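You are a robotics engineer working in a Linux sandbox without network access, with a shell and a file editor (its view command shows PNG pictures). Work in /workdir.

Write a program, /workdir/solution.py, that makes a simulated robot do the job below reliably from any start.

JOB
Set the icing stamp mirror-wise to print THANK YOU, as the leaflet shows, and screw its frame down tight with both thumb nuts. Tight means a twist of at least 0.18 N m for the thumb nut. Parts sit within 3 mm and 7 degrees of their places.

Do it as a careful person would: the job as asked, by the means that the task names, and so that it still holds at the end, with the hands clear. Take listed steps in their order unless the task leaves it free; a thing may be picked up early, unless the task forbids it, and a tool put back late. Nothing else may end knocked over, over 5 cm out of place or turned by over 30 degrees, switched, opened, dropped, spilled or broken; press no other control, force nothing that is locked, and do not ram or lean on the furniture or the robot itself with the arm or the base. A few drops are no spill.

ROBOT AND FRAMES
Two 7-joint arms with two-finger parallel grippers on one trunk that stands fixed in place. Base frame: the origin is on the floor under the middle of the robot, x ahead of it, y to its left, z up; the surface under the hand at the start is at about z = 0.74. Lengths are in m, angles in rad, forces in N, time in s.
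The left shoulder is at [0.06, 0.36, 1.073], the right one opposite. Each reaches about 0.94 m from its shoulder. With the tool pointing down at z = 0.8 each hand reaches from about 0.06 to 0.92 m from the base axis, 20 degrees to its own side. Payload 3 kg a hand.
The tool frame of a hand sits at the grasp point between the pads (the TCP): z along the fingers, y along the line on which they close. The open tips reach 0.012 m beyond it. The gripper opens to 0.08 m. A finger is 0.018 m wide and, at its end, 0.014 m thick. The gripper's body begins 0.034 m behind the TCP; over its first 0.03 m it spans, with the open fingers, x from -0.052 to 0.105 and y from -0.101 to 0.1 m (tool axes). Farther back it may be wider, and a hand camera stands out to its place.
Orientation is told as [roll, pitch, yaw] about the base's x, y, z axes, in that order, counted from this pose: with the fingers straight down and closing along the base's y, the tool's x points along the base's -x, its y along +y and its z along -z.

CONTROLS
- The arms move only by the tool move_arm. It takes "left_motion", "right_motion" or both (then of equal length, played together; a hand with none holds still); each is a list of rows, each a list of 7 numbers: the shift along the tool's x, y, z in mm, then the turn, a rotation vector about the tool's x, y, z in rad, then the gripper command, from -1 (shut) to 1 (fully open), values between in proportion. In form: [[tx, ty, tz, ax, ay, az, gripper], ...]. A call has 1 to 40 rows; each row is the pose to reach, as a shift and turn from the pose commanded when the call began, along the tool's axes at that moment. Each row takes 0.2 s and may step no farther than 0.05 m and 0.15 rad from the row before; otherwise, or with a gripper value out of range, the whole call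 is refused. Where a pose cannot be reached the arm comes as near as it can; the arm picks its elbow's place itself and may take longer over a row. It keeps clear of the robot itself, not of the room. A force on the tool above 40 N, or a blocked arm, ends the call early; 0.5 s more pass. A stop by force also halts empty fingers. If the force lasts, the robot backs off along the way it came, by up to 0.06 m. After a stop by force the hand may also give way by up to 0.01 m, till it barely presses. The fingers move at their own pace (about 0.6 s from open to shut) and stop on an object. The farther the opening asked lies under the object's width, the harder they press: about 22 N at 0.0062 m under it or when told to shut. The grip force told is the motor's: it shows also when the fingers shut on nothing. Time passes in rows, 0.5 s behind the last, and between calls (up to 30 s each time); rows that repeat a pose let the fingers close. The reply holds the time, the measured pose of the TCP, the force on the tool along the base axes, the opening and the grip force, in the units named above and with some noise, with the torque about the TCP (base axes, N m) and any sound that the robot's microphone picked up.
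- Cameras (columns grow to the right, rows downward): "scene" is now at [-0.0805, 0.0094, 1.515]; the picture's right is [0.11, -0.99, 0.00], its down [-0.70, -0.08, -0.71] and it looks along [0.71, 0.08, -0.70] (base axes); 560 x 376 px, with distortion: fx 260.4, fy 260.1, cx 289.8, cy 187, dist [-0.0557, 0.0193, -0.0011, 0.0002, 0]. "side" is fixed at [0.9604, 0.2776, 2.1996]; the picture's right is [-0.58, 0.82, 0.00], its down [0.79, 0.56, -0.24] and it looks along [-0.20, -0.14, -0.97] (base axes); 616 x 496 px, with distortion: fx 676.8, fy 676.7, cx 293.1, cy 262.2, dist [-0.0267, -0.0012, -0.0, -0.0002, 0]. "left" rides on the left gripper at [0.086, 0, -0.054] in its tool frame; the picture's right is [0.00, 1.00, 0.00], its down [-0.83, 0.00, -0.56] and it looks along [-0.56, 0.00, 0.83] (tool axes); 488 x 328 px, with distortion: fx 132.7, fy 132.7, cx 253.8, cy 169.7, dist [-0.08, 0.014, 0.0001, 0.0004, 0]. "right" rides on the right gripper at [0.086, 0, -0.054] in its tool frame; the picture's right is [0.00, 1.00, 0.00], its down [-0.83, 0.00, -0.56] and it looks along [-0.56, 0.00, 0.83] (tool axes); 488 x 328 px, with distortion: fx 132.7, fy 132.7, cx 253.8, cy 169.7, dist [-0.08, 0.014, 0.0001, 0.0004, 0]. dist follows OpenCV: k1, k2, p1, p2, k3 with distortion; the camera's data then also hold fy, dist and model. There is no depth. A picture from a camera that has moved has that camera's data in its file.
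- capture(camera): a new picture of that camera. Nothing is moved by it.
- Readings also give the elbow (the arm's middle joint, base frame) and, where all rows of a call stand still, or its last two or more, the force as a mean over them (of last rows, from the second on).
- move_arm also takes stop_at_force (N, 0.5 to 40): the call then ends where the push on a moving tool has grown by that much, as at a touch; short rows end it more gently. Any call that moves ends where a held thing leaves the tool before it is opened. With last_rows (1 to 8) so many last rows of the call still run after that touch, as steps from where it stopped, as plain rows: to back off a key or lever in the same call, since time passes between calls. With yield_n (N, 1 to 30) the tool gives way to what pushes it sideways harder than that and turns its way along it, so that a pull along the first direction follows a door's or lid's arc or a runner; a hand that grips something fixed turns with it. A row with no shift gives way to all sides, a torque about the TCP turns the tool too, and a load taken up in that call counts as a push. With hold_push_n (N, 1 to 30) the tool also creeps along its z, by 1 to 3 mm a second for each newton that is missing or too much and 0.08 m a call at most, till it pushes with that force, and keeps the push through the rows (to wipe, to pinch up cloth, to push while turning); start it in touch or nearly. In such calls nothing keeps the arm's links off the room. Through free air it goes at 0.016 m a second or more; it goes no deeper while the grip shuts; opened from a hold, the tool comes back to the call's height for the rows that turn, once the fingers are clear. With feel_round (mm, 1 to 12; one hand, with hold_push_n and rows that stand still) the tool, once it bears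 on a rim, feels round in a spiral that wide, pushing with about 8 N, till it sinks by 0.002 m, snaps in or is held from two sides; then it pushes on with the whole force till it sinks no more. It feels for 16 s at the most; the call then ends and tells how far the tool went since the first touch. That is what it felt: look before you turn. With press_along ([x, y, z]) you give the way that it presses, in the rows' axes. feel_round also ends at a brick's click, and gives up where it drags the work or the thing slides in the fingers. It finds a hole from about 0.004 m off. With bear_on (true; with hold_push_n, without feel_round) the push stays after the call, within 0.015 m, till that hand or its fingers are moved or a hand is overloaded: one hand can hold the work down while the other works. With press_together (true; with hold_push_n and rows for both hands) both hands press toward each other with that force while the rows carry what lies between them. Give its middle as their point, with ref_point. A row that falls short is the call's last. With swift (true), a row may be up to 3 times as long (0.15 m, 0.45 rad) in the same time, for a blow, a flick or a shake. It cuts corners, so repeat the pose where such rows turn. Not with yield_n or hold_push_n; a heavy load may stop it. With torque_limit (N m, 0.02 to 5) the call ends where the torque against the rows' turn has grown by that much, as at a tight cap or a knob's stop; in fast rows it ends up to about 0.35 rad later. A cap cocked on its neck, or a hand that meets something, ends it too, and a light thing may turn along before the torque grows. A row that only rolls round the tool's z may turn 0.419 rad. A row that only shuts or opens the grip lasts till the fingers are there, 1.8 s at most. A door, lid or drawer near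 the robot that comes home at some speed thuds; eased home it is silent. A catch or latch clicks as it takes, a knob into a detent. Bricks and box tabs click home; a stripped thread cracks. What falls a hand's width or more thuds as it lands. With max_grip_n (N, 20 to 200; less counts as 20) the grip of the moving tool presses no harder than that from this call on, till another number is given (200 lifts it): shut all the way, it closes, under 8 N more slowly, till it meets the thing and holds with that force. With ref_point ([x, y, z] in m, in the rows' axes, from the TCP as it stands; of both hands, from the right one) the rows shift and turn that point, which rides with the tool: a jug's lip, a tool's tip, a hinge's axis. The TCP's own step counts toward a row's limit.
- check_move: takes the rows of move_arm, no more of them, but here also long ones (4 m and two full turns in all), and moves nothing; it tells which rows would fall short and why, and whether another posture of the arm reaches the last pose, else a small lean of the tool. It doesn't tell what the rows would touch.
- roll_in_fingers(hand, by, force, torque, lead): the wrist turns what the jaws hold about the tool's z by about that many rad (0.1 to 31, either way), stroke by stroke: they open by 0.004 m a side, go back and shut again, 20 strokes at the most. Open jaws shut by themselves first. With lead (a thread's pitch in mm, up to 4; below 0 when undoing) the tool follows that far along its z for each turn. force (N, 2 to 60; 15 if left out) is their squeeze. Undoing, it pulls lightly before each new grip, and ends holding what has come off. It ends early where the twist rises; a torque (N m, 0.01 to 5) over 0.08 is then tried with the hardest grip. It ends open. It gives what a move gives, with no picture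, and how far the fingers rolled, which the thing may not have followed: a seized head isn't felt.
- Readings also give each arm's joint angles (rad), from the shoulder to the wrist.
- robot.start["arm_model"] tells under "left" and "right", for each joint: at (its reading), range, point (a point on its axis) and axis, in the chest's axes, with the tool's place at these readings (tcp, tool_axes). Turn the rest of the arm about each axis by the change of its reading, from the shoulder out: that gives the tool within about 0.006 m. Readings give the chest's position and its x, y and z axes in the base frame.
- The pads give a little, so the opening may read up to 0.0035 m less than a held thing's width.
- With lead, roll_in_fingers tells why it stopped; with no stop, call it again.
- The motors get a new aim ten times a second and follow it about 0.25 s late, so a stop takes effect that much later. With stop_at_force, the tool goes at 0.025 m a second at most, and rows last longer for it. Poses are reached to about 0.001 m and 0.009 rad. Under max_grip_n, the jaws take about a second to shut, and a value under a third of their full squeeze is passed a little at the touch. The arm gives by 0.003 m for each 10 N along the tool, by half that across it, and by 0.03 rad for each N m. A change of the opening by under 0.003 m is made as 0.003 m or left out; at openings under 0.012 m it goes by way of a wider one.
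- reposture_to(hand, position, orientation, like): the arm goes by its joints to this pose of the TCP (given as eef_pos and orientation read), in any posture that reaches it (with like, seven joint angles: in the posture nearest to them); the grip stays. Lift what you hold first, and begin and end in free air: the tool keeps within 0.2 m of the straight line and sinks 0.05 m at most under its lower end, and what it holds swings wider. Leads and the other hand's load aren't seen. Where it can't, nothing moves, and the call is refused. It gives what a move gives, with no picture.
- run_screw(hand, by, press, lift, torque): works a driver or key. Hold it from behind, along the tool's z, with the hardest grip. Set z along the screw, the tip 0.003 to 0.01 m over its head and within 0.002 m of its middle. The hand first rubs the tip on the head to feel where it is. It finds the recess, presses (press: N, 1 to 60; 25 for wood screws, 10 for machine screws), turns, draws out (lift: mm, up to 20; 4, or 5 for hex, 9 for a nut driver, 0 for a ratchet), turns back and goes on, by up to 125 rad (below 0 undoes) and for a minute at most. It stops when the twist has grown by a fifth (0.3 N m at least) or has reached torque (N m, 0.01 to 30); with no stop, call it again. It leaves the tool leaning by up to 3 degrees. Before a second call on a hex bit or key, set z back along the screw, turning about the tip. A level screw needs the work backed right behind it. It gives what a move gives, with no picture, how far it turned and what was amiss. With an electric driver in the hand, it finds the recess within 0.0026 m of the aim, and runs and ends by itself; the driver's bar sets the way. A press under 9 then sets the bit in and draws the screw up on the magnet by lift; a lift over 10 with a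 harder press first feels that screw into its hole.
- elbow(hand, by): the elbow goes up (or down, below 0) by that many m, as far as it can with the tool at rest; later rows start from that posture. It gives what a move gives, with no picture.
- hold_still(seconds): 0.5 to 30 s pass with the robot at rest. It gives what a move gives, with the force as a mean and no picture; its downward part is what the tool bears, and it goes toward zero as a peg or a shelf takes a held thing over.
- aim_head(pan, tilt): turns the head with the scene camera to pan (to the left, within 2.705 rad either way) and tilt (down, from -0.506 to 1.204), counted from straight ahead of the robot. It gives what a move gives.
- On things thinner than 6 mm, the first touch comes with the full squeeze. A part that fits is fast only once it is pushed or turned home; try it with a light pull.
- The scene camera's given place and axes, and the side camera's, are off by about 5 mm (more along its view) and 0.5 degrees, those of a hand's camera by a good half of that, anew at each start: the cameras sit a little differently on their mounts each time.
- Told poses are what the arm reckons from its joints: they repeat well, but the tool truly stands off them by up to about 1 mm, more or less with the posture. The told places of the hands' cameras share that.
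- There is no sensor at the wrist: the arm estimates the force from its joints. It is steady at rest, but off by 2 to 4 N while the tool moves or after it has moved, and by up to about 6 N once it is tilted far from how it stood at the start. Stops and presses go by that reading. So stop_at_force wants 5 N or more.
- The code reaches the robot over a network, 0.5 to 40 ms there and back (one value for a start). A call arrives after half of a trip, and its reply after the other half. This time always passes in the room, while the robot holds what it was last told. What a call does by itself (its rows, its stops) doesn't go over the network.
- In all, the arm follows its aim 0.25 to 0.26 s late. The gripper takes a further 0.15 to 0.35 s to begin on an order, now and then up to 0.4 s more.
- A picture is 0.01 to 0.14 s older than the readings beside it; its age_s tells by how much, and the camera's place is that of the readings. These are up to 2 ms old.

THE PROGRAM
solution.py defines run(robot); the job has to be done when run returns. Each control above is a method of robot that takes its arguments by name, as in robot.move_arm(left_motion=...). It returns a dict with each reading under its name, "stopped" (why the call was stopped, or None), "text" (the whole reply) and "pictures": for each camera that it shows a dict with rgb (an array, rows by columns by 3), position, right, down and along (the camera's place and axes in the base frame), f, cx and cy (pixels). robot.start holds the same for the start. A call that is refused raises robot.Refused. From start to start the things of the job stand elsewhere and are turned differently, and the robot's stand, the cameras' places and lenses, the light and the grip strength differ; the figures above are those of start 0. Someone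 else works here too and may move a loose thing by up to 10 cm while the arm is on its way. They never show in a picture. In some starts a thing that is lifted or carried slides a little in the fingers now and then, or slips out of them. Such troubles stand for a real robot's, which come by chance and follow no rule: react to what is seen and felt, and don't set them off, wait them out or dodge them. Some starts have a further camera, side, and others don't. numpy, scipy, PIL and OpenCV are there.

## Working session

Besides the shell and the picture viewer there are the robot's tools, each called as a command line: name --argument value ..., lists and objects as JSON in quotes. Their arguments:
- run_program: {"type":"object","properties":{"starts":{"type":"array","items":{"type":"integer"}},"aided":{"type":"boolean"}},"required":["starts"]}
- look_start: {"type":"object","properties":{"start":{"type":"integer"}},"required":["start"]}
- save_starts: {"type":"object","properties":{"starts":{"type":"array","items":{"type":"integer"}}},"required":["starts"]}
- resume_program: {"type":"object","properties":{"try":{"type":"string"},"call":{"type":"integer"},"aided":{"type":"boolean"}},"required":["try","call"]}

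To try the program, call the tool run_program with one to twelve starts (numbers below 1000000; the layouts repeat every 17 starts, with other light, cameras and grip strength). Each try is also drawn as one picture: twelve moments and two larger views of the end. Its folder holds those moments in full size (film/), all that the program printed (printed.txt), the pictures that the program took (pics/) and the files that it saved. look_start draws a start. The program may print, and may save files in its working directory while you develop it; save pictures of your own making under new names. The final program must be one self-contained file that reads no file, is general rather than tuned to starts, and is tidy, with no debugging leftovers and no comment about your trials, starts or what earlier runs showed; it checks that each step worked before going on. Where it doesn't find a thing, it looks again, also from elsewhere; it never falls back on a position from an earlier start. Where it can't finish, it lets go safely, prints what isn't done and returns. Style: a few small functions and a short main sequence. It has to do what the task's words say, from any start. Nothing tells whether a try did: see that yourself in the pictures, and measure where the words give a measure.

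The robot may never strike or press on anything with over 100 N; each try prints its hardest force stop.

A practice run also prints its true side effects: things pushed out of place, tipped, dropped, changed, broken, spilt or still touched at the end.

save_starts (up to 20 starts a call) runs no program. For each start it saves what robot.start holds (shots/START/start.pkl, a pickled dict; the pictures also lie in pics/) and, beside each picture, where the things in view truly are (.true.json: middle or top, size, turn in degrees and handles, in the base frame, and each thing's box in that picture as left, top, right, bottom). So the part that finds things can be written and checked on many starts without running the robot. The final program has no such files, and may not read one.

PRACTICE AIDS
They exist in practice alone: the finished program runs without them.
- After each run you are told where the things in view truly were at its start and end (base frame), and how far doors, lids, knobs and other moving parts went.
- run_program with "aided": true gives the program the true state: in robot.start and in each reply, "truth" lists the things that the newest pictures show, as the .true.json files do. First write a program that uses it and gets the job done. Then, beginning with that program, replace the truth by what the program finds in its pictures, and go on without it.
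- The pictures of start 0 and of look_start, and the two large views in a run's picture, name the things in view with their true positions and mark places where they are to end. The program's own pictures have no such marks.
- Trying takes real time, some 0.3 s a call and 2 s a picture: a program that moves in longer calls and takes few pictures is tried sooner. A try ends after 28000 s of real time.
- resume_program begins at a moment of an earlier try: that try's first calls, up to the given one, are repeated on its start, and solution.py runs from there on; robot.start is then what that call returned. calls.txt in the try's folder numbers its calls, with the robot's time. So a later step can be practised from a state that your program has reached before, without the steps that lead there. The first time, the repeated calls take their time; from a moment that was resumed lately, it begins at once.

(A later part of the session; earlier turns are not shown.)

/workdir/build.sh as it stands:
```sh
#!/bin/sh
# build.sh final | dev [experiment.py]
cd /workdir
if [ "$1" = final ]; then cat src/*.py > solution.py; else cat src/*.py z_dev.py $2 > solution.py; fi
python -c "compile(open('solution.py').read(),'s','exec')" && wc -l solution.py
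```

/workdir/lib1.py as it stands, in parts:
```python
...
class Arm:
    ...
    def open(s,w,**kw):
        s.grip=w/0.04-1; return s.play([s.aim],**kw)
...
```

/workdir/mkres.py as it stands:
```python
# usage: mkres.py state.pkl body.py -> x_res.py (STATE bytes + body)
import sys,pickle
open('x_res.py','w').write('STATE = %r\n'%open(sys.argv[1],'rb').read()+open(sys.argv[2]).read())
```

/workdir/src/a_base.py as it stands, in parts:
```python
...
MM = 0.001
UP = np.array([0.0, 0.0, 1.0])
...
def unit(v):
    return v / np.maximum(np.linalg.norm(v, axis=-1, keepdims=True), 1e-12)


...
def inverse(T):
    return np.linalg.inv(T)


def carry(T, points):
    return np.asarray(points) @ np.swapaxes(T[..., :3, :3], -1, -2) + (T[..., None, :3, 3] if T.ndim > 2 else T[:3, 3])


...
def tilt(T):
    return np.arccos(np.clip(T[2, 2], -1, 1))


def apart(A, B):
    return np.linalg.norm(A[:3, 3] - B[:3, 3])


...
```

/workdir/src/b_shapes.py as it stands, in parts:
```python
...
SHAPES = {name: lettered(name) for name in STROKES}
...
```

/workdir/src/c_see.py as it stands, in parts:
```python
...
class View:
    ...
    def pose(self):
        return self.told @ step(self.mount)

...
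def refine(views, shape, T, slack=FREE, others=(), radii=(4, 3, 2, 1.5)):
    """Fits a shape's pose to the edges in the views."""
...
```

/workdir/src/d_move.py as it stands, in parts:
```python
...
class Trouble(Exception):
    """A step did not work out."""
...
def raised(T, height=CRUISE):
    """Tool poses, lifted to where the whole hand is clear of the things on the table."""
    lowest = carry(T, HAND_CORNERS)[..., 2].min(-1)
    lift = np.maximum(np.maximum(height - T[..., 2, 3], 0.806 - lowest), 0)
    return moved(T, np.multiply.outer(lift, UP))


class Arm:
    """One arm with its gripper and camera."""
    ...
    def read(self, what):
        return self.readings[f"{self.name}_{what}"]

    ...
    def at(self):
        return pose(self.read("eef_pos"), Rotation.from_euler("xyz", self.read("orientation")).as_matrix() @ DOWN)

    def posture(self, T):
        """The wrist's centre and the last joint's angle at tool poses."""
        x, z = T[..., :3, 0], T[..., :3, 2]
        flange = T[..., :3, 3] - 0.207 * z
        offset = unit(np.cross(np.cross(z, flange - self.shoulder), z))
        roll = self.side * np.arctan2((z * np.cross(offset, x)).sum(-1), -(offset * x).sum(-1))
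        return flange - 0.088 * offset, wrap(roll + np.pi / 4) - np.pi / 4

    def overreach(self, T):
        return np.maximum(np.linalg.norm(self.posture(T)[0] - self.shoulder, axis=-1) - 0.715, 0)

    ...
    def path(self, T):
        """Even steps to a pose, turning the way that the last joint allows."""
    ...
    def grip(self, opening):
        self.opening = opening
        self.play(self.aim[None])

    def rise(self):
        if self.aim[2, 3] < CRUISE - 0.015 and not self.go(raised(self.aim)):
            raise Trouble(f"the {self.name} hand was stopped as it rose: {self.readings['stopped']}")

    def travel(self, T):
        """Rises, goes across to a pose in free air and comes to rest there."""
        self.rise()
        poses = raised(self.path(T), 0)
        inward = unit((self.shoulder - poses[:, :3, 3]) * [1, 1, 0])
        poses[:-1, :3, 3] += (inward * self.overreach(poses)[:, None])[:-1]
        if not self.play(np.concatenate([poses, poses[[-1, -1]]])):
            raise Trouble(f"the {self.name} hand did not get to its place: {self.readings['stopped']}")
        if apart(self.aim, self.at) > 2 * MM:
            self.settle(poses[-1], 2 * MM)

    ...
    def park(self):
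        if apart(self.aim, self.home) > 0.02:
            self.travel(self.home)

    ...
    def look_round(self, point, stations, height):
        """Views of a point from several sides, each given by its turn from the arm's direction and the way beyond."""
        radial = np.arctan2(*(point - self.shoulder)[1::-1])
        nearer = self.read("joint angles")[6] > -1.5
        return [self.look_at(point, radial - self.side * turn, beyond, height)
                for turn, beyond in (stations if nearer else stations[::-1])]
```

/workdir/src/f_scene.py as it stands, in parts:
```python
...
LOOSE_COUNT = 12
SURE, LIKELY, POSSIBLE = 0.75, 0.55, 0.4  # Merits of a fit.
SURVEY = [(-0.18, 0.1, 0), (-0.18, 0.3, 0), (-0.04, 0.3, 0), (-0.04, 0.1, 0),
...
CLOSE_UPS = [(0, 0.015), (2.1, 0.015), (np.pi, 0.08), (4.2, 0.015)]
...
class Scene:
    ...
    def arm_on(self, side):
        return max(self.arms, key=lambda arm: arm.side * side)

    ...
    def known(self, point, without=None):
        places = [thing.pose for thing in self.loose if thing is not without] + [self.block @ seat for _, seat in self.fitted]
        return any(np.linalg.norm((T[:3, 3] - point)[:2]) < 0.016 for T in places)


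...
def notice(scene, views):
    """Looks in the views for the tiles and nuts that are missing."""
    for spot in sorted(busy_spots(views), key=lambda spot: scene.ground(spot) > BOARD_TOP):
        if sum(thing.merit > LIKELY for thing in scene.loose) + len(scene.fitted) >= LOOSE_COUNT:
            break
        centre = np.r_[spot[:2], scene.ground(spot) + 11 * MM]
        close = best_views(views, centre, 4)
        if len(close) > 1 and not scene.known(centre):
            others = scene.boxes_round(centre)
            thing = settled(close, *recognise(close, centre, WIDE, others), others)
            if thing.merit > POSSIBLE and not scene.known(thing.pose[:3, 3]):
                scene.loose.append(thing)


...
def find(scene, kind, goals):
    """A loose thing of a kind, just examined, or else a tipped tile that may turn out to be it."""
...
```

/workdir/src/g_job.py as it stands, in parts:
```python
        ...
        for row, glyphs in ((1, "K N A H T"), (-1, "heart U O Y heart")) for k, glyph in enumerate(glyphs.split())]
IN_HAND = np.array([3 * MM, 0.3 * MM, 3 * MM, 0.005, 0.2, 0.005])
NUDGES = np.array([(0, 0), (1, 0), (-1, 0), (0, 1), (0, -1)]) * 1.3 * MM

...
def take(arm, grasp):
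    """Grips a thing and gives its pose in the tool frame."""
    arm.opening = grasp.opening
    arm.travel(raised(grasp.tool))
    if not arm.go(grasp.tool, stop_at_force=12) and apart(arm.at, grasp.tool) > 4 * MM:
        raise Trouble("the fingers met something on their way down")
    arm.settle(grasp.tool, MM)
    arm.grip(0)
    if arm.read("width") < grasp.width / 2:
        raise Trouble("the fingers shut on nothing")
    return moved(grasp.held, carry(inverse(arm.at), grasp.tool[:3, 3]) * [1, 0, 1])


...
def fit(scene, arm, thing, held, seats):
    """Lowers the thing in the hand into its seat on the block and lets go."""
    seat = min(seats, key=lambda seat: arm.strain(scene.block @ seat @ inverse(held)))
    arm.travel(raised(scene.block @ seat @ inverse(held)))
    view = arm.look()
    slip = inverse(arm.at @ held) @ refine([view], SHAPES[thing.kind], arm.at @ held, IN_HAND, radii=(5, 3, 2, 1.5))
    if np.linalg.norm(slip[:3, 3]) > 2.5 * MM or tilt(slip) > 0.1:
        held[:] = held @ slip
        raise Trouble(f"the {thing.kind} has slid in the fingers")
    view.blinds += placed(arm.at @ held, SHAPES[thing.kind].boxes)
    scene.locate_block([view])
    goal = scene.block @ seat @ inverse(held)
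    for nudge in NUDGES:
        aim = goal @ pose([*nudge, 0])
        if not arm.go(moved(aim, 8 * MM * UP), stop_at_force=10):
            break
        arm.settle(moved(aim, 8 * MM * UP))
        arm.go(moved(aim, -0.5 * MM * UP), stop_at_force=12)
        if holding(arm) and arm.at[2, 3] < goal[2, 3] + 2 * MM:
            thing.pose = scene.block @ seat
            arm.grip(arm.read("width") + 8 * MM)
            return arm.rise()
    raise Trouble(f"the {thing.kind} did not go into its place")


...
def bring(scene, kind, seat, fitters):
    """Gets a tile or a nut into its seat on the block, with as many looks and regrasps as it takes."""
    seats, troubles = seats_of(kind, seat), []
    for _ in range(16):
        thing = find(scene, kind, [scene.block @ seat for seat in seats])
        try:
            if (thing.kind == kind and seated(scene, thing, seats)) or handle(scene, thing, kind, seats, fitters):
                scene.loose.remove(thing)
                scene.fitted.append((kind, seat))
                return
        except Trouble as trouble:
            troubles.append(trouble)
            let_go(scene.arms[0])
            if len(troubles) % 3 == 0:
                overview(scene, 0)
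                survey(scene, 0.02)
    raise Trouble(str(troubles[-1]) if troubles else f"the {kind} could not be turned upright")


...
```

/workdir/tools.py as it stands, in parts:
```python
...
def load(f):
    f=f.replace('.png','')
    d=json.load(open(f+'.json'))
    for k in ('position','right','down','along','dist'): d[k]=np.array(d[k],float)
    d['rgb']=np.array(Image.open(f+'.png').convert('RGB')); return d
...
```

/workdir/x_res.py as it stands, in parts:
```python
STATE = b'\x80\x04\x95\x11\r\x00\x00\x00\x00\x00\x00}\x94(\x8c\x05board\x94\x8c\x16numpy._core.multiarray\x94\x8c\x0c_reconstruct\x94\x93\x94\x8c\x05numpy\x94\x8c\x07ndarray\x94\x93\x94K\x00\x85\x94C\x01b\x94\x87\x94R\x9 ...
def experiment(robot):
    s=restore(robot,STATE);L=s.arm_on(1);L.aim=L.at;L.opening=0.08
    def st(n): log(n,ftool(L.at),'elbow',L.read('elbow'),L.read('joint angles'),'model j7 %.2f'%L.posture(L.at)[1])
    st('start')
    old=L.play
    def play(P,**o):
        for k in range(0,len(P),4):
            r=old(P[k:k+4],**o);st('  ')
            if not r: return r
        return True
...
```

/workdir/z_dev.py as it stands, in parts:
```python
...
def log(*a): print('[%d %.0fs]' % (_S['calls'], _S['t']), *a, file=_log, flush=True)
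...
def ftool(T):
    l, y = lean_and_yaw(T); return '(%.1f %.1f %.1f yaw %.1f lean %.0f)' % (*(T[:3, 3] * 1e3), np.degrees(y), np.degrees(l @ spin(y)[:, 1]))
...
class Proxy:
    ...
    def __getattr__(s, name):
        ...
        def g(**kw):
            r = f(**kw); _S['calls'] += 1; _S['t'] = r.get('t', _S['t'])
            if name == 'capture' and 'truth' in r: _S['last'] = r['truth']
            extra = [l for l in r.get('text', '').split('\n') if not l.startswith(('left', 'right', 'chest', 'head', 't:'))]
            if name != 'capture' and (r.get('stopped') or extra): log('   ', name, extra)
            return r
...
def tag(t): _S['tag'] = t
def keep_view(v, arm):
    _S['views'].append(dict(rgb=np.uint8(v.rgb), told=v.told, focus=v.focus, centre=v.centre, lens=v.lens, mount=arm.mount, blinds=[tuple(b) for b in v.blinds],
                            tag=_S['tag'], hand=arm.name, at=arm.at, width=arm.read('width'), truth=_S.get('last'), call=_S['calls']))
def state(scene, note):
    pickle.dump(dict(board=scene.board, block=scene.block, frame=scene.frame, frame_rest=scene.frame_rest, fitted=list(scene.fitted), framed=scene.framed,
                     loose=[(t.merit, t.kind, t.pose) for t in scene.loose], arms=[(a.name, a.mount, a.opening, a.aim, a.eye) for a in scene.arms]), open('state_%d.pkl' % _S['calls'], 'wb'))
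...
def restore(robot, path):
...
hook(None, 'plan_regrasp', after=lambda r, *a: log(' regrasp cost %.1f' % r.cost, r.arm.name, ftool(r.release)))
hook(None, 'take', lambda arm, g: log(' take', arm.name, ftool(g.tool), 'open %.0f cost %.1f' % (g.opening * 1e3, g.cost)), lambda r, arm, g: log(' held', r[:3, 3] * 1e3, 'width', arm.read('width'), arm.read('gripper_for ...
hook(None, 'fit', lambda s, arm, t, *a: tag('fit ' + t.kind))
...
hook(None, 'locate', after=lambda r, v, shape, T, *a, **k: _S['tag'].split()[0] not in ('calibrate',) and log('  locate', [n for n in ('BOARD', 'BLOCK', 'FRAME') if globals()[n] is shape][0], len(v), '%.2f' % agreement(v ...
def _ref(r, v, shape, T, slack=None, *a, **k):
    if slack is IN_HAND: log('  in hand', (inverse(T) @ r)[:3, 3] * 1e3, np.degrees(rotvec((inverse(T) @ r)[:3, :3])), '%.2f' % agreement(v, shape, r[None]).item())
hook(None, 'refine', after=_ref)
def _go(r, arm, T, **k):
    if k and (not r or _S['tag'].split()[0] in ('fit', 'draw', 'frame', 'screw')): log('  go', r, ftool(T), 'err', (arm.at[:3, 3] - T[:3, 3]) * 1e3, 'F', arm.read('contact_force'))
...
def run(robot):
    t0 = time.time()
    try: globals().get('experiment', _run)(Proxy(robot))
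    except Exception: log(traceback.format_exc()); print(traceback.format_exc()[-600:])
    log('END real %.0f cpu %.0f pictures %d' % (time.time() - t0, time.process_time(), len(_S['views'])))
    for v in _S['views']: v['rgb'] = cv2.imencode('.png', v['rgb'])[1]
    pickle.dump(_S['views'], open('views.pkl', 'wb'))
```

resume_program --try "016_start15" --call 88 --aided true

```text
start 15: the program ran to its end; ended at 193 s after 14 calls; force stops 0; side effects: panel door leaf is still touched; picture: runs/018_start15/film.png
truly, at the start (base frame, m): stamp block middle [0.757, 0.009, 0.771], turned -89.0 degrees; letter t tile middle [0.703, 0.207, 0.764], turned -103.0 degrees; letter h tile middle [0.603, -0.27, 0.764], turned 171.0 degrees; letter a tile middle [0.579, -0.218, 0.764], turned -131.0 degrees; letter n tile middle [0.53, 0.214, 0.764], turned -52.0 degrees; letter k tile middle [0.699, 0.16, 0.764], turned -111.0 degrees; heart tile middle [0.86, -0.016, 0.764], turned -121.0 degrees; letter y tile middle [0.824, -0.279, 0.764], turned 2.0 degrees; letter o tile middle [0.627, 0.211, 0.764], turned -41.0 degrees; letter u tile middle [0.728, -0.326, 0.752], turned -159.0 degrees; heart tile middle [0.571, 0.275, 0.764], turned -162.0 degrees; stamp frame middle [0.602, 0.005, 0.771], turned -89.0 degrees; thumb nut middle [0.684, 0.303, 0.757], turned 170.0 degrees; thumb nut middle [0.66, -0.16, 0.757], turned 177.0 degrees; frame rest middle [0.602, 0.005, 0.758], turned -89.0 degrees; blue prep board middle [0.697, 0.007, 0.746], turned -89.0 degrees
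truly, at the end (base frame, m): stamp block middle [0.749, 0.008, 0.771], turned -89.0 degrees; letter t tile middle [0.703, 0.207, 0.764], turned -103.0 degrees; letter h tile middle [0.603, -0.27, 0.764], turned 171.0 degrees; letter a tile middle [0.579, -0.218, 0.764], turned -131.0 degrees; letter n tile middle [0.53, 0.214, 0.764], turned -52.0 degrees; letter k tile middle [0.755, 0.26, 0.764], turned -68.0 degrees; heart tile middle [0.86, -0.016, 0.764], turned -121.0 degrees; letter y tile middle [0.824, -0.279, 0.764], turned 2.0 degrees; letter o tile middle [0.627, 0.211, 0.764], turned -41.0 degrees; letter u tile middle [0.728, -0.326, 0.752], turned -159.0 degrees; heart tile middle [0.571, 0.275, 0.764], turned -162.0 degrees; stamp frame middle [0.602, 0.005, 0.771], turned -89.0 degrees; thumb nut middle [0.684, 0.303, 0.757], turned 170.0 degrees; thumb nut middle [0.66, -0.16, 0.757], turned 177.0 degrees; blue prep board middle [0.697, 0.007, 0.746], turned -89.0 degrees; frame rest middle [0.602, 0.005, 0.758], turned -89.0 degrees
truly, parts that move: door lever turns from 0 (shut) to 40 (open) degrees: -0 at the start, -0 to -0 on the way, -0 at the end; door turns from 0 (shut) to 100 (open) degrees: 0 at the start, 0 to 0 on the way, 0 at the end
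```

```bash
cd /workdir && cut -c1-230 runs/018_start15/log.txt; python - <<'E'
import pickle
d=pickle.load(open('shots/0/start.pkl','rb'))
print(d['arm_model']['left'])
E
```

```text
[0 0s] start (755.7 258.5 834.9 yaw -67.3 lean 8) elbow [0.3529, 0.3891, 1.215] [-0.246, 0.897, 0.552, 1.443, -0.639, 1.056, -0.668] model j7 -0.99
[1 179s]    (761.9 256.8 831.0 yaw -41.2 lean 4) elbow [0.3532, 0.385, 1.2158] [-0.216, 0.888, 0.49, 1.45, -0.545, 0.983, -0.269] model j7 -0.55
[2 181s]    (768.8 256.1 826.0 yaw -14.9 lean 1) elbow [0.354, 0.3841, 1.2138] [-0.202, 0.892, 0.454, 1.452, -0.463, 0.916, 0.133] model j7 -0.11
[3 182s]    (770.4 255.4 825.0 yaw -8.5 lean 0) elbow [0.3541, 0.382, 1.2141] [-0.194, 0.89, 0.438, 1.452, -0.435, 0.899, 0.227] model j7 -0.00
[5 183s]    (765.1 253.0 825.2 yaw -36.8 lean -0) elbow [0.353, 0.3939, 1.2141] [-0.253, 0.897, 0.515, 1.478, -0.508, 0.901, -0.223] model j7 -0.49
[6 185s]    (759.8 251.4 824.8 yaw -65.4 lean 0) elbow [0.3521, 0.4091, 1.2101] [-0.328, 0.922, 0.614, 1.496, -0.614, 0.923, -0.663] model j7 -0.99
[7 186s]    (753.9 248.7 825.3 yaw -93.4 lean -0) elbow [0.3509, 0.421, 1.209] [-0.382, 0.935, 0.684, 1.524, -0.681, 0.93, -1.112] model j7 -1.47
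[8 187s]    (748.2 246.1 824.9 yaw -121.7 lean 0) elbow [0.3499, 0.43, 1.207] [-0.428, 0.953, 0.747, 1.545, -0.752, 0.946, -1.562] model j7 -1.96
[9 188s]    (746.8 245.9 824.5 yaw -128.7 lean -0) elbow [0.3499, 0.4361, 1.2022] [-0.452, 0.974, 0.784, 1.541, -0.787, 0.969, -1.669] model j7 -2.08
[11 190s]    (715.7 256.9 825.0 yaw -155.3 lean -0) elbow [0.3339, 0.461, 1.218] [-0.569, 0.932, 0.855, 1.696, -0.852, 0.932, -2.079] model j7 -2.56
[12 191s]    (684.0 266.6 825.2 yaw 178.1 lean -0) elbow [0.3178, 0.487, 1.227] [-0.691, 0.915, 0.941, 1.831, -0.939, 0.918, -2.477] model j7 -3.03
[13 192s]     move_arm ['the left forearm leant on something, up to 7 N']
[13 192s]    (676.6 268.9 825.0 yaw 171.8 lean -0) elbow [0.3139, 0.4929, 1.23] [-0.719, 0.909, 0.956, 1.864, -0.955, 0.913, -2.574] model j7 -3.14
[14 192s] END real 11 cpu 1 pictures 3
{'at': [0.19443, -0.19007, 0.1014, 2.20069, 0.02112, 1.12905, 0.28484], 'range': [[-2.86234, 2.86234], [-1.72788, 1.72788], [-2.86234, 2.86234], [0.10472, 3.03687], [-2.86234, 2.86234], [-0.57596, 3.12414], [-3.64774, 2.07694]], 'point': [[0.06, 0.36, 0.0], [0.06, 0.36, 0.0], [0.0014, 0.3715, 0.3103], [0.0789, 0.3478, 0.3258], [0.4455, 0.2385, 0.2366], [0.4455, 0.2385, 0.2366], [0.53, 0.2138, 0.1297]], 'axis': [[0.0, 0.0, -1.0], [0.1932, 0.9812, 0.0], [0.1853, -0.0365, -0.982], [0.2898, 0.9569, 0.0191], [-0.868, 0.2543, 0.4266], [0.2812, 0.9597, 0.0], [-0.0009, 0.0003, 1.0]], 'slides': [False, False, False, False, False, False, False], 'tcp': [0.5301, 0.2137, 0.0297], 'tool_axes': [[-1.0, 0.0002, -0.0009], [0.0002, 1.0, -0.0003], [0.0009, -0.0003, -1.0]]}
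```

```bash
cd /workdir && cat > x2.py <<'E'
def experiment(robot):
    s=restore(robot,STATE);L=s.arm_on(1);L.aim=L.at;L.opening=0.08
    def st(n): log(n,ftool(L.at),'elbow',L.read('elbow'),L.read('joint angles'),'model j7 %.2f'%L.posture(L.at)[1])
    def up(by=0.3):
        L.readings=robot.elbow(hand='left',by=by);st('   up');log(L.readings['text'].split('\n')[:3])
    st('start')
    up();up()
    L.grip(0.08);st('still')
    old=L.look
    def look():
        st('look');up();return old()
    L.look=look
    for k in range(2):
        L.look_round(np.array([0.756,0.258,0.762]),CLOSE_UPS[:3],0.825)
        L.look_round(np.array([0.6,0.1,0.762]),CLOSE_UPS[:3],0.825)
    L.park();st('park');up()
E
python mkres.py runs/016_start15/state_68.pkl x2.py && ./build.sh dev x_res.py; python - <<'E'
import json,glob
for i in range(17):
    out={}
    for f in glob.glob(f'/workdir/shots/{i}/pics/*.true.json'):
        d=json.load(open(f))
        L=d if isinstance(d,list) else d.get('things',d)
        for t in L:
            if not any(w in t['name'] for w in ('tile','nut','stamp','rest')): out[t['name']]=t.get('centre',t.get('top'))
    print(i,out)
E
```

```text
1281 solution.py
0 {'blue prep board': [0.709, 0.113, 0.746]}
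1 {'blue prep board': [0.705, -0.055, 0.746]}
2 {'blue prep board': [0.7, 0.109, 0.746]}
3 {'blue prep board': [0.705, 0.045, 0.746]}
4 {'blue prep board': [0.703, -0.004, 0.746]}
5 {'blue prep board': [0.703, 0.013, 0.746]}
6 {'blue prep board': [0.702, -0.02, 0.746]}
7 {'blue prep board': [0.698, 0.103, 0.746]}
8 {'blue prep board': [0.703, 0.056, 0.746]}
9 {'blue prep board': [0.69, 0.096, 0.746]}
10 {'blue prep board': [0.703, 0.014, 0.746]}
11 {'blue prep board': [0.71, 0.091, 0.746]}
12 {'blue prep board': [0.71, 0.008, 0.746]}
13 {'blue prep board': [0.698, 0.1, 0.746]}
14 {'blue prep board': [0.719, 0.106, 0.746]}
15 {'blue prep board': [0.697, 0.007, 0.746]}
16 {'blue prep board': [0.707, -0.05, 0.746]}
```

resume_program --try "016_start15" --call 88 --aided true

```text
start 15: the program ran to its end; ended at 235 s after 41 calls; force stops 0; side effects: none; picture: runs/019_start15/film.png
truly, at the start (base frame, m): stamp block middle [0.757, 0.009, 0.771], turned -89.0 degrees; letter t tile middle [0.703, 0.207, 0.764], turned -103.0 degrees; letter h tile middle [0.603, -0.27, 0.764], turned 171.0 degrees; letter a tile middle [0.579, -0.218, 0.764], turned -131.0 degrees; letter n tile middle [0.53, 0.214, 0.764], turned -52.0 degrees; letter k tile middle [0.699, 0.16, 0.764], turned -111.0 degrees; heart tile middle [0.86, -0.016, 0.764], turned -121.0 degrees; letter y tile middle [0.824, -0.279, 0.764], turned 2.0 degrees; letter o tile middle [0.627, 0.211, 0.764], turned -41.0 degrees; letter u tile middle [0.728, -0.326, 0.752], turned -159.0 degrees; heart tile middle [0.571, 0.275, 0.764], turned -162.0 degrees; stamp frame middle [0.602, 0.005, 0.771], turned -89.0 degrees; thumb nut middle [0.684, 0.303, 0.757], turned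 170.0 degrees; thumb nut middle [0.66, -0.16, 0.757], turned 177.0 degrees; frame rest middle [0.602, 0.005, 0.758], turned -89.0 degrees; blue prep board middle [0.697, 0.007, 0.746], turned -89.0 degrees
truly, at the end (base frame, m): stamp block middle [0.749, 0.008, 0.771], turned -89.0 degrees; letter t tile middle [0.703, 0.207, 0.764], turned -103.0 degrees; letter h tile middle [0.603, -0.27, 0.764], turned 171.0 degrees; letter a tile middle [0.579, -0.218, 0.764], turned -131.0 degrees; letter n tile middle [0.53, 0.214, 0.764], turned -52.0 degrees; letter k tile middle [0.755, 0.26, 0.764], turned -68.0 degrees; heart tile middle [0.86, -0.016, 0.764], turned -121.0 degrees; letter y tile middle [0.824, -0.279, 0.764], turned 2.0 degrees; letter o tile middle [0.627, 0.211, 0.764], turned -41.0 degrees; letter u tile middle [0.728, -0.326, 0.752], turned -159.0 degrees; heart tile middle [0.571, 0.275, 0.764], turned -162.0 degrees; stamp frame middle [0.602, 0.005, 0.771], turned -89.0 degrees; thumb nut middle [0.684, 0.303, 0.757], turned 170.0 degrees; thumb nut middle [0.66, -0.16, 0.757], turned 177.0 degrees; door lever middle [0.389, 0.622, 1.021], turned to -0.0 degrees (shut 0.0, open 40.0); door middle [0.1, 0.622, 0.999], turned to 0.0 degrees (shut 0.0, open 100.0)
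truly, parts that move: door turns from 0 (shut) to 100 (open) degrees: 0 at the start, 0 to 0 on the way, 0 at the end; door lever turns from 0 (shut) to 40 (open) degrees: -0 at the start, -0 to -0 on the way, -0 at the end
```

```bash
cd /workdir && cut -c1-200 runs/019_start15/log.txt | grep -v "\['"; grep "\['" runs/019_start15/log.txt | head -5 | cut -c1-300
```

```text
[0 0s] start (755.7 258.5 834.9 yaw -67.3 lean 8) elbow [0.3529, 0.3891, 1.215] [-0.246, 0.897, 0.552, 1.443, -0.639, 1.056, -0.668] model j7 -0.99
[1 179s]    up (755.8 258.2 834.7 yaw -67.3 lean 8) elbow [0.346, 0.345, 1.2301] [-0.017, 0.822, 0.239, 1.463, -0.36, 0.976, -0.803] model j7 -0.99
[2 180s]    up (755.8 258.2 834.7 yaw -67.3 lean 8) elbow [0.346, 0.345, 1.2301] [-0.017, 0.822, 0.241, 1.464, -0.361, 0.976, -0.801] model j7 -0.99
[3 181s] still (755.8 258.2 834.7 yaw -67.3 lean 8) elbow [0.346, 0.345, 1.2301] [-0.017, 0.822, 0.241, 1.464, -0.361, 0.976, -0.801] model j7 -0.99
[4 184s] look (770.9 255.3 825.0 yaw -8.4 lean 0) elbow [0.3479, 0.3341, 1.2251] [0.058, 0.834, 0.112, 1.466, -0.112, 0.85, 0.061] model j7 0.00
[5 185s]    up (770.9 255.3 824.9 yaw -8.5 lean 0) elbow [0.3479, 0.3341, 1.2251] [0.058, 0.834, 0.112, 1.466, -0.112, 0.85, 0.059] model j7 -0.00
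[7 189s] look (746.7 246.3 825.2 yaw -128.7 lean -0) elbow [0.3451, 0.3901, 1.2301] [-0.239, 0.838, 0.485, 1.574, -0.478, 0.85, -1.817] model j7 -2.08
[8 190s]    up (746.3 245.9 825.2 yaw -128.7 lean -0) elbow [0.343, 0.3778, 1.2353] [-0.178, 0.815, 0.41, 1.581, -0.401, 0.831, -1.857] model j7 -2.08
[10 193s] look (676.2 269.1 825.2 yaw 171.5 lean 0) elbow [0.3099, 0.425, 1.2731] [-0.442, 0.695, 0.614, 1.904, -0.585, 0.728, -2.775] model j7 -3.14
[11 194s]    up (676.4 268.9 825.3 yaw 171.5 lean -0) elbow [0.304, 0.3649, 1.2901] [-0.108, 0.595, 0.26, 1.927, -0.236, 0.648, -2.991] model j7 -3.14
[13 196s] look (527.3 134.7 825.5 yaw 154.5 lean -0) elbow [0.2501, 0.3249, 1.337] [0.017, 0.389, 0.4, 2.32, -0.318, 0.483, -2.915] model j7 -3.14
[14 197s]    up (527.4 134.8 825.6 yaw 153.9 lean -0) elbow [0.2501, 0.3249, 1.337] [0.014, 0.389, 0.401, 2.32, -0.319, 0.483, -2.923] model j7 -3.15
[16 200s] look (586.8 91.8 825.8 yaw -146.1 lean -0) elbow [0.272, 0.283, 1.3089] [0.283, 0.513, 0.185, 2.059, -0.154, 0.583, -1.977] model j7 -2.08
[17 201s]    up (586.8 91.9 825.9 yaw -146.1 lean -0) elbow [0.272, 0.283, 1.3089] [0.283, 0.511, 0.185, 2.059, -0.155, 0.581, -1.977] model j7 -2.08
[19 205s] look (613.0 93.7 825.3 yaw -25.7 lean 0) elbow [0.259, 0.229, 1.2961] [0.653, 0.567, -0.208, 1.963, 0.202, 0.632, -0.136] model j7 -0.00
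[20 206s]    up (613.0 93.6 825.3 yaw -25.7 lean 0) elbow [0.259, 0.229, 1.2961] [0.653, 0.567, -0.208, 1.963, 0.202, 0.632, -0.136] model j7 -0.00
[22 208s] look (770.7 255.8 825.1 yaw -8.4 lean 0) elbow [0.339, 0.2759, 1.22] [0.375, 0.857, -0.293, 1.459, 0.295, 0.873, -0.159] model j7 -0.00
[23 209s]    up (770.8 256.0 825.2 yaw -8.4 lean 0) elbow [0.345, 0.311, 1.225] [0.187, 0.831, -0.052, 1.466, 0.056, 0.848, -0.031] model j7 -0.00
[25 214s] look (746.3 246.3 825.2 yaw -128.9 lean -1) elbow [0.342, 0.3681, 1.2372] [-0.127, 0.801, 0.347, 1.58, -0.33, 0.824, -1.902] model j7 -2.09
[26 215s]    up (746.1 246.4 825.3 yaw -128.8 lean -1) elbow [0.339, 0.348, 1.2422] [-0.023, 0.777, 0.218, 1.587, -0.202, 0.805, -1.972] model j7 -2.09
[28 217s] look (676.9 269.5 825.0 yaw 171.5 lean -0) elbow [0.3071, 0.389, 1.2839] [-0.246, 0.628, 0.405, 1.913, -0.377, 0.682, -2.901] model j7 -3.14
[29 218s]    up (677.1 269.5 825.3 yaw 171.6 lean -0) elbow [0.3039, 0.3571, 1.29] [-0.059, 0.592, 0.211, 1.923, -0.192, 0.653, -3.019] model j7 -3.14
[31 221s] look (527.1 134.7 826.0 yaw 154.0 lean -0) elbow [0.2472, 0.3189, 1.338] [0.07, 0.379, 0.351, 2.323, -0.278, 0.476, -2.95] model j7 -3.15
[32 221s]    up (527.3 134.9 825.9 yaw 154.1 lean -0) elbow [0.2472, 0.3189, 1.338] [0.068, 0.38, 0.351, 2.321, -0.278, 0.478, -2.95] model j7 -3.14
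[34 224s] look (586.9 92.0 825.3 yaw -146.4 lean -0) elbow [0.27, 0.277, 1.3089] [0.326, 0.511, 0.141, 2.058, -0.115, 0.583, -2.009] model j7 -2.09
[35 225s]    up (587.0 92.0 825.4 yaw -146.4 lean -0) elbow [0.27, 0.277, 1.3089] [0.326, 0.511, 0.141, 2.058, -0.115, 0.583, -2.011] model j7 -2.09
[37 229s] look (613.0 93.8 825.9 yaw -25.7 lean 0) elbow [0.2539, 0.219, 1.2952] [0.721, 0.576, -0.278, 1.962, 0.26, 0.641, -0.171] model j7 -0.00
[38 230s]    up (613.0 93.8 825.9 yaw -25.7 lean 0) elbow [0.2539, 0.219, 1.2952] [0.721, 0.576, -0.276, 1.962, 0.258, 0.641, -0.173] model j7 -0.00
[40 234s] park (420.6 401.0 1080.4 yaw -0.2 lean 0) elbow [-0.049, 0.4519, 1.3669] [0.426, -0.663, -0.485, 2.601, -0.314, 1.166, 0.155] model j7 -0.12
[41 235s]    up (420.7 400.7 1080.4 yaw -0.2 lean 0) elbow [-0.047, 0.3657, 1.3809] [-0.014, -0.588, -0.093, 2.611, -0.052, 1.119, -0.072] model j7 -0.12
[41 235s] END real 70 cpu 1 pictures 12
[1 179s] ['t: 179.2', 'left_eef_pos: [0.7558, 0.2582, 0.8347]', 'left_orientation: [0.002, 0.141, -1.175]']
[2 180s] ['t: 180.1', 'left_eef_pos: [0.7558, 0.2582, 0.8347]', 'left_orientation: [0.003, 0.141, -1.175]']
[5 185s] ['t: 184.7', 'left_eef_pos: [0.7709, 0.2553, 0.8249]', 'left_orientation: [0.002, 0.002, -0.148]']
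[8 190s] ['t: 190.1', 'left_eef_pos: [0.7463, 0.2459, 0.8252]', 'left_orientation: [0.002, -0.002, -2.246]']
[11 194s] ['t: 194.0', 'left_eef_pos: [0.6764, 0.2689, 0.8253]', 'left_orientation: [0.003, 0.0, 2.993]']
```

```bash
cd /workdir
python - <<'E'
import re
p='/workdir/src/d_move.py';s=open(p).read()
s=s.replace('''    def travel(self, T):
        """Rises, goes across to a pose in free air and comes to rest there."""
        self.rise()
        poses = raised(self.path(T), 0)
        inward = unit((self.shoulder - poses[:, :3, 3]) * [1, 1, 0])
        poses[:-1, :3, 3] += (inward * self.overreach(poses)[:, None])[:-1]
        if not self.play(np.concatenate([poses, poses[[-1, -1]]])):
            raise Trouble(f"the {self.name} hand did not get to its place: {self.readings['stopped']}")
        if apart(self.aim, self.at) > 2 * MM:
''','''    def mind_elbow(self):
        """Raises an elbow that has drifted to one side, where it would come near the walls."""
        across = unit(np.cross(UP, self.posture(self.at)[0] - self.shoulder))
        if abs(across @ (self.read("elbow") - self.shoulder)) > 0.04:
            self.readings = self.robot.elbow(hand=self.name, by=0.3)

    def travel(self, T):
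        """Rises, goes across to a pose in free air and comes to rest there."""
        self.rise()
        poses = raised(self.path(T), 0)
        inward = unit((self.shoulder - poses[:, :3, 3]) * [1, 1, 0])
        poses[:-1, :3, 3] += (inward * self.overreach(poses)[:, None])[:-1]
        for leg in np.array_split(np.concatenate([poses, poses[[-1, -1]]]), 1 + len(poses) // 14):
            self.mind_elbow()
            if not self.play(leg):
                raise Trouble(f"the {self.name} hand did not get to its place: {self.readings['stopped']}")
        if apart(self.aim, self.at) > 2 * MM:
''')
open(p,'w').write(s)
p='/workdir/src/g_job.py';s=open(p).read()
s=s.replace('''    slip = inverse(arm.at @ held) @ refine([view], SHAPES[thing.kind], arm.at @ held, IN_HAND, radii=(5, 3, 2, 1.5))
    if np.linalg.norm(slip[:3, 3]) > 2.5 * MM or tilt(slip) > 0.1:
        held[:] = held @ slip
        raise Trouble(f"the {thing.kind} has slid in the fingers")
''','')
s=s.replace("IN_HAND = np.array([3 * MM, 0.3 * MM, 3 * MM, 0.005, 0.2, 0.005])\n","")
s=s.replace('''        raise Trouble("the fingers shut on nothing")
''','''        raise Trouble("the fingers shut on nothing")
    arm.look()
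''')
s=s.replace('''        thing = find(scene, kind, [scene.block @ seat for seat in seats])
        try:
''','''        try:
            thing = find(scene, kind, [scene.block @ seat for seat in seats])
''')
open(p,'w').write(s)
p='/workdir/z_dev.py';s=open(p).read()
a=s.index('def _ref(');b=s.index('def _go(')
s=s[:a]+s[b:]
s=s.replace('''def keep_view(v, arm):
''','''def keep_view(v, arm):
    if arm.opening == 0 and _S.get('last'):
        t = min(_S['last'], key=lambda t: np.linalg.norm(np.array(t.get('centre', (9, 9, 9))) - arm.at[:3, 3]))
        log('  in hand', t['name'], carry(inverse(arm.at), t['centre']) * 1e3, 'yaw', t['yaw'], 'tilt', t['tilt'], 'w', arm.read('width'))
''')
s=s.replace('''            extra = [l''','''            if 'left_elbow' in r:
                _S['el'] = max(_S.get('el', 0), r['left_elbow'][1]); _S['er'] = min(_S.get('er', 0), r['right_elbow'][1]); _S['ne'] = _S.get('ne', 0) + (name == 'elbow')
            extra = [l''')
s=s.replace("len(_S['views'])))","len(_S['views'])), 'elbows', _S.get('el'), _S.get('er'), _S.get('ne'))")
s=s.replace("lambda arm, g: log(' take'","lambda arm, g: tag('take') or log(' take'")
open(p,'w').write(s)
p='/workdir/src/f_scene.py';s=open(p).read()
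s=s.replace("if thing.merit > POSSIBLE and not scene.known(thing.pose[:3, 3]):\n                scene.loose.append(thing)","if thing.merit > FAINT and not scene.known(thing.pose[:3, 3]):\n                scene.loose.append(thing)")
s=s.replace("SURE, LIKELY, POSSIBLE = 0.75, 0.55, 0.4","SURE, LIKELY, POSSIBLE, FAINT = 0.75, 0.55, 0.4, 0.25")
open(p,'w').write(s)
E
./build.sh dev
```

```text
1270 solution.py
```

run_program --starts '[15]' --aided true

```text
start 15: the program ran to its end; ended at 813 s after 486 calls; force stops 0; side effects: none; picture: runs/020_start15/film.png
truly, at the start (base frame, m): stamp block middle [0.757, 0.009, 0.771], turned -89.0 degrees; letter t tile middle [0.703, 0.207, 0.764], turned -103.0 degrees; letter h tile middle [0.603, -0.27, 0.764], turned 171.0 degrees; letter a tile middle [0.579, -0.218, 0.764], turned -131.0 degrees; letter n tile middle [0.53, 0.214, 0.764], turned -52.0 degrees; letter k tile middle [0.699, 0.16, 0.764], turned -111.0 degrees; heart tile middle [0.86, -0.016, 0.764], turned -121.0 degrees; letter y tile middle [0.824, -0.279, 0.764], turned 2.0 degrees; letter o tile middle [0.627, 0.211, 0.764], turned -41.0 degrees; letter u tile middle [0.728, -0.326, 0.752], turned -159.0 degrees; heart tile middle [0.571, 0.275, 0.764], turned -162.0 degrees; stamp frame middle [0.602, 0.005, 0.771], turned -89.0 degrees; thumb nut middle [0.684, 0.303, 0.757], turned 170.0 degrees; thumb nut middle [0.66, -0.16, 0.757], turned 177.0 degrees; frame rest middle [0.602, 0.005, 0.758], turned -89.0 degrees; blue prep board middle [0.697, 0.007, 0.746], turned -89.0 degrees
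truly, at the end (base frame, m): stamp block middle [0.748, 0.007, 0.771], turned -89.0 degrees; letter t tile middle [0.77, -0.039, 0.784], turned -89.0 degrees; letter h tile middle [0.77, -0.016, 0.784], turned 91.0 degrees; letter a tile middle [0.77, 0.007, 0.784], turned -89.0 degrees; letter n tile middle [0.769, 0.03, 0.784], turned -89.0 degrees; letter k tile middle [0.769, 0.053, 0.784], turned -89.0 degrees; heart tile middle [0.727, -0.039, 0.784], turned -90.0 degrees; letter y tile middle [0.726, -0.017, 0.784], turned -89.0 degrees; letter o tile middle [0.726, 0.006, 0.784], turned -90.0 degrees; letter u tile middle [0.725, 0.03, 0.784], turned -89.0 degrees; heart tile middle [0.725, 0.052, 0.784], turned -90.0 degrees; stamp frame middle [0.602, 0.005, 0.771], turned -89.0 degrees; thumb nut middle [0.684, 0.303, 0.757], turned 170.0 degrees; thumb nut middle [0.66, -0.16, 0.757], turned 177.0 degrees; door lever middle [0.389, 0.622, 1.021], turned to -0.0 degrees (shut 0.0, open 40.0); door middle [0.1, 0.622, 0.999], turned to 0.0 degrees (shut 0.0, open 100.0)
truly, parts that move: door lever turns from 0 (shut) to 40 (open) degrees: -0 at the start, -0 to -0 on the way, -0 at the end; door turns from 0 (shut) to 100 (open) degrees: 0 at the start, 0 to 0 on the way, 0 at the end
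```

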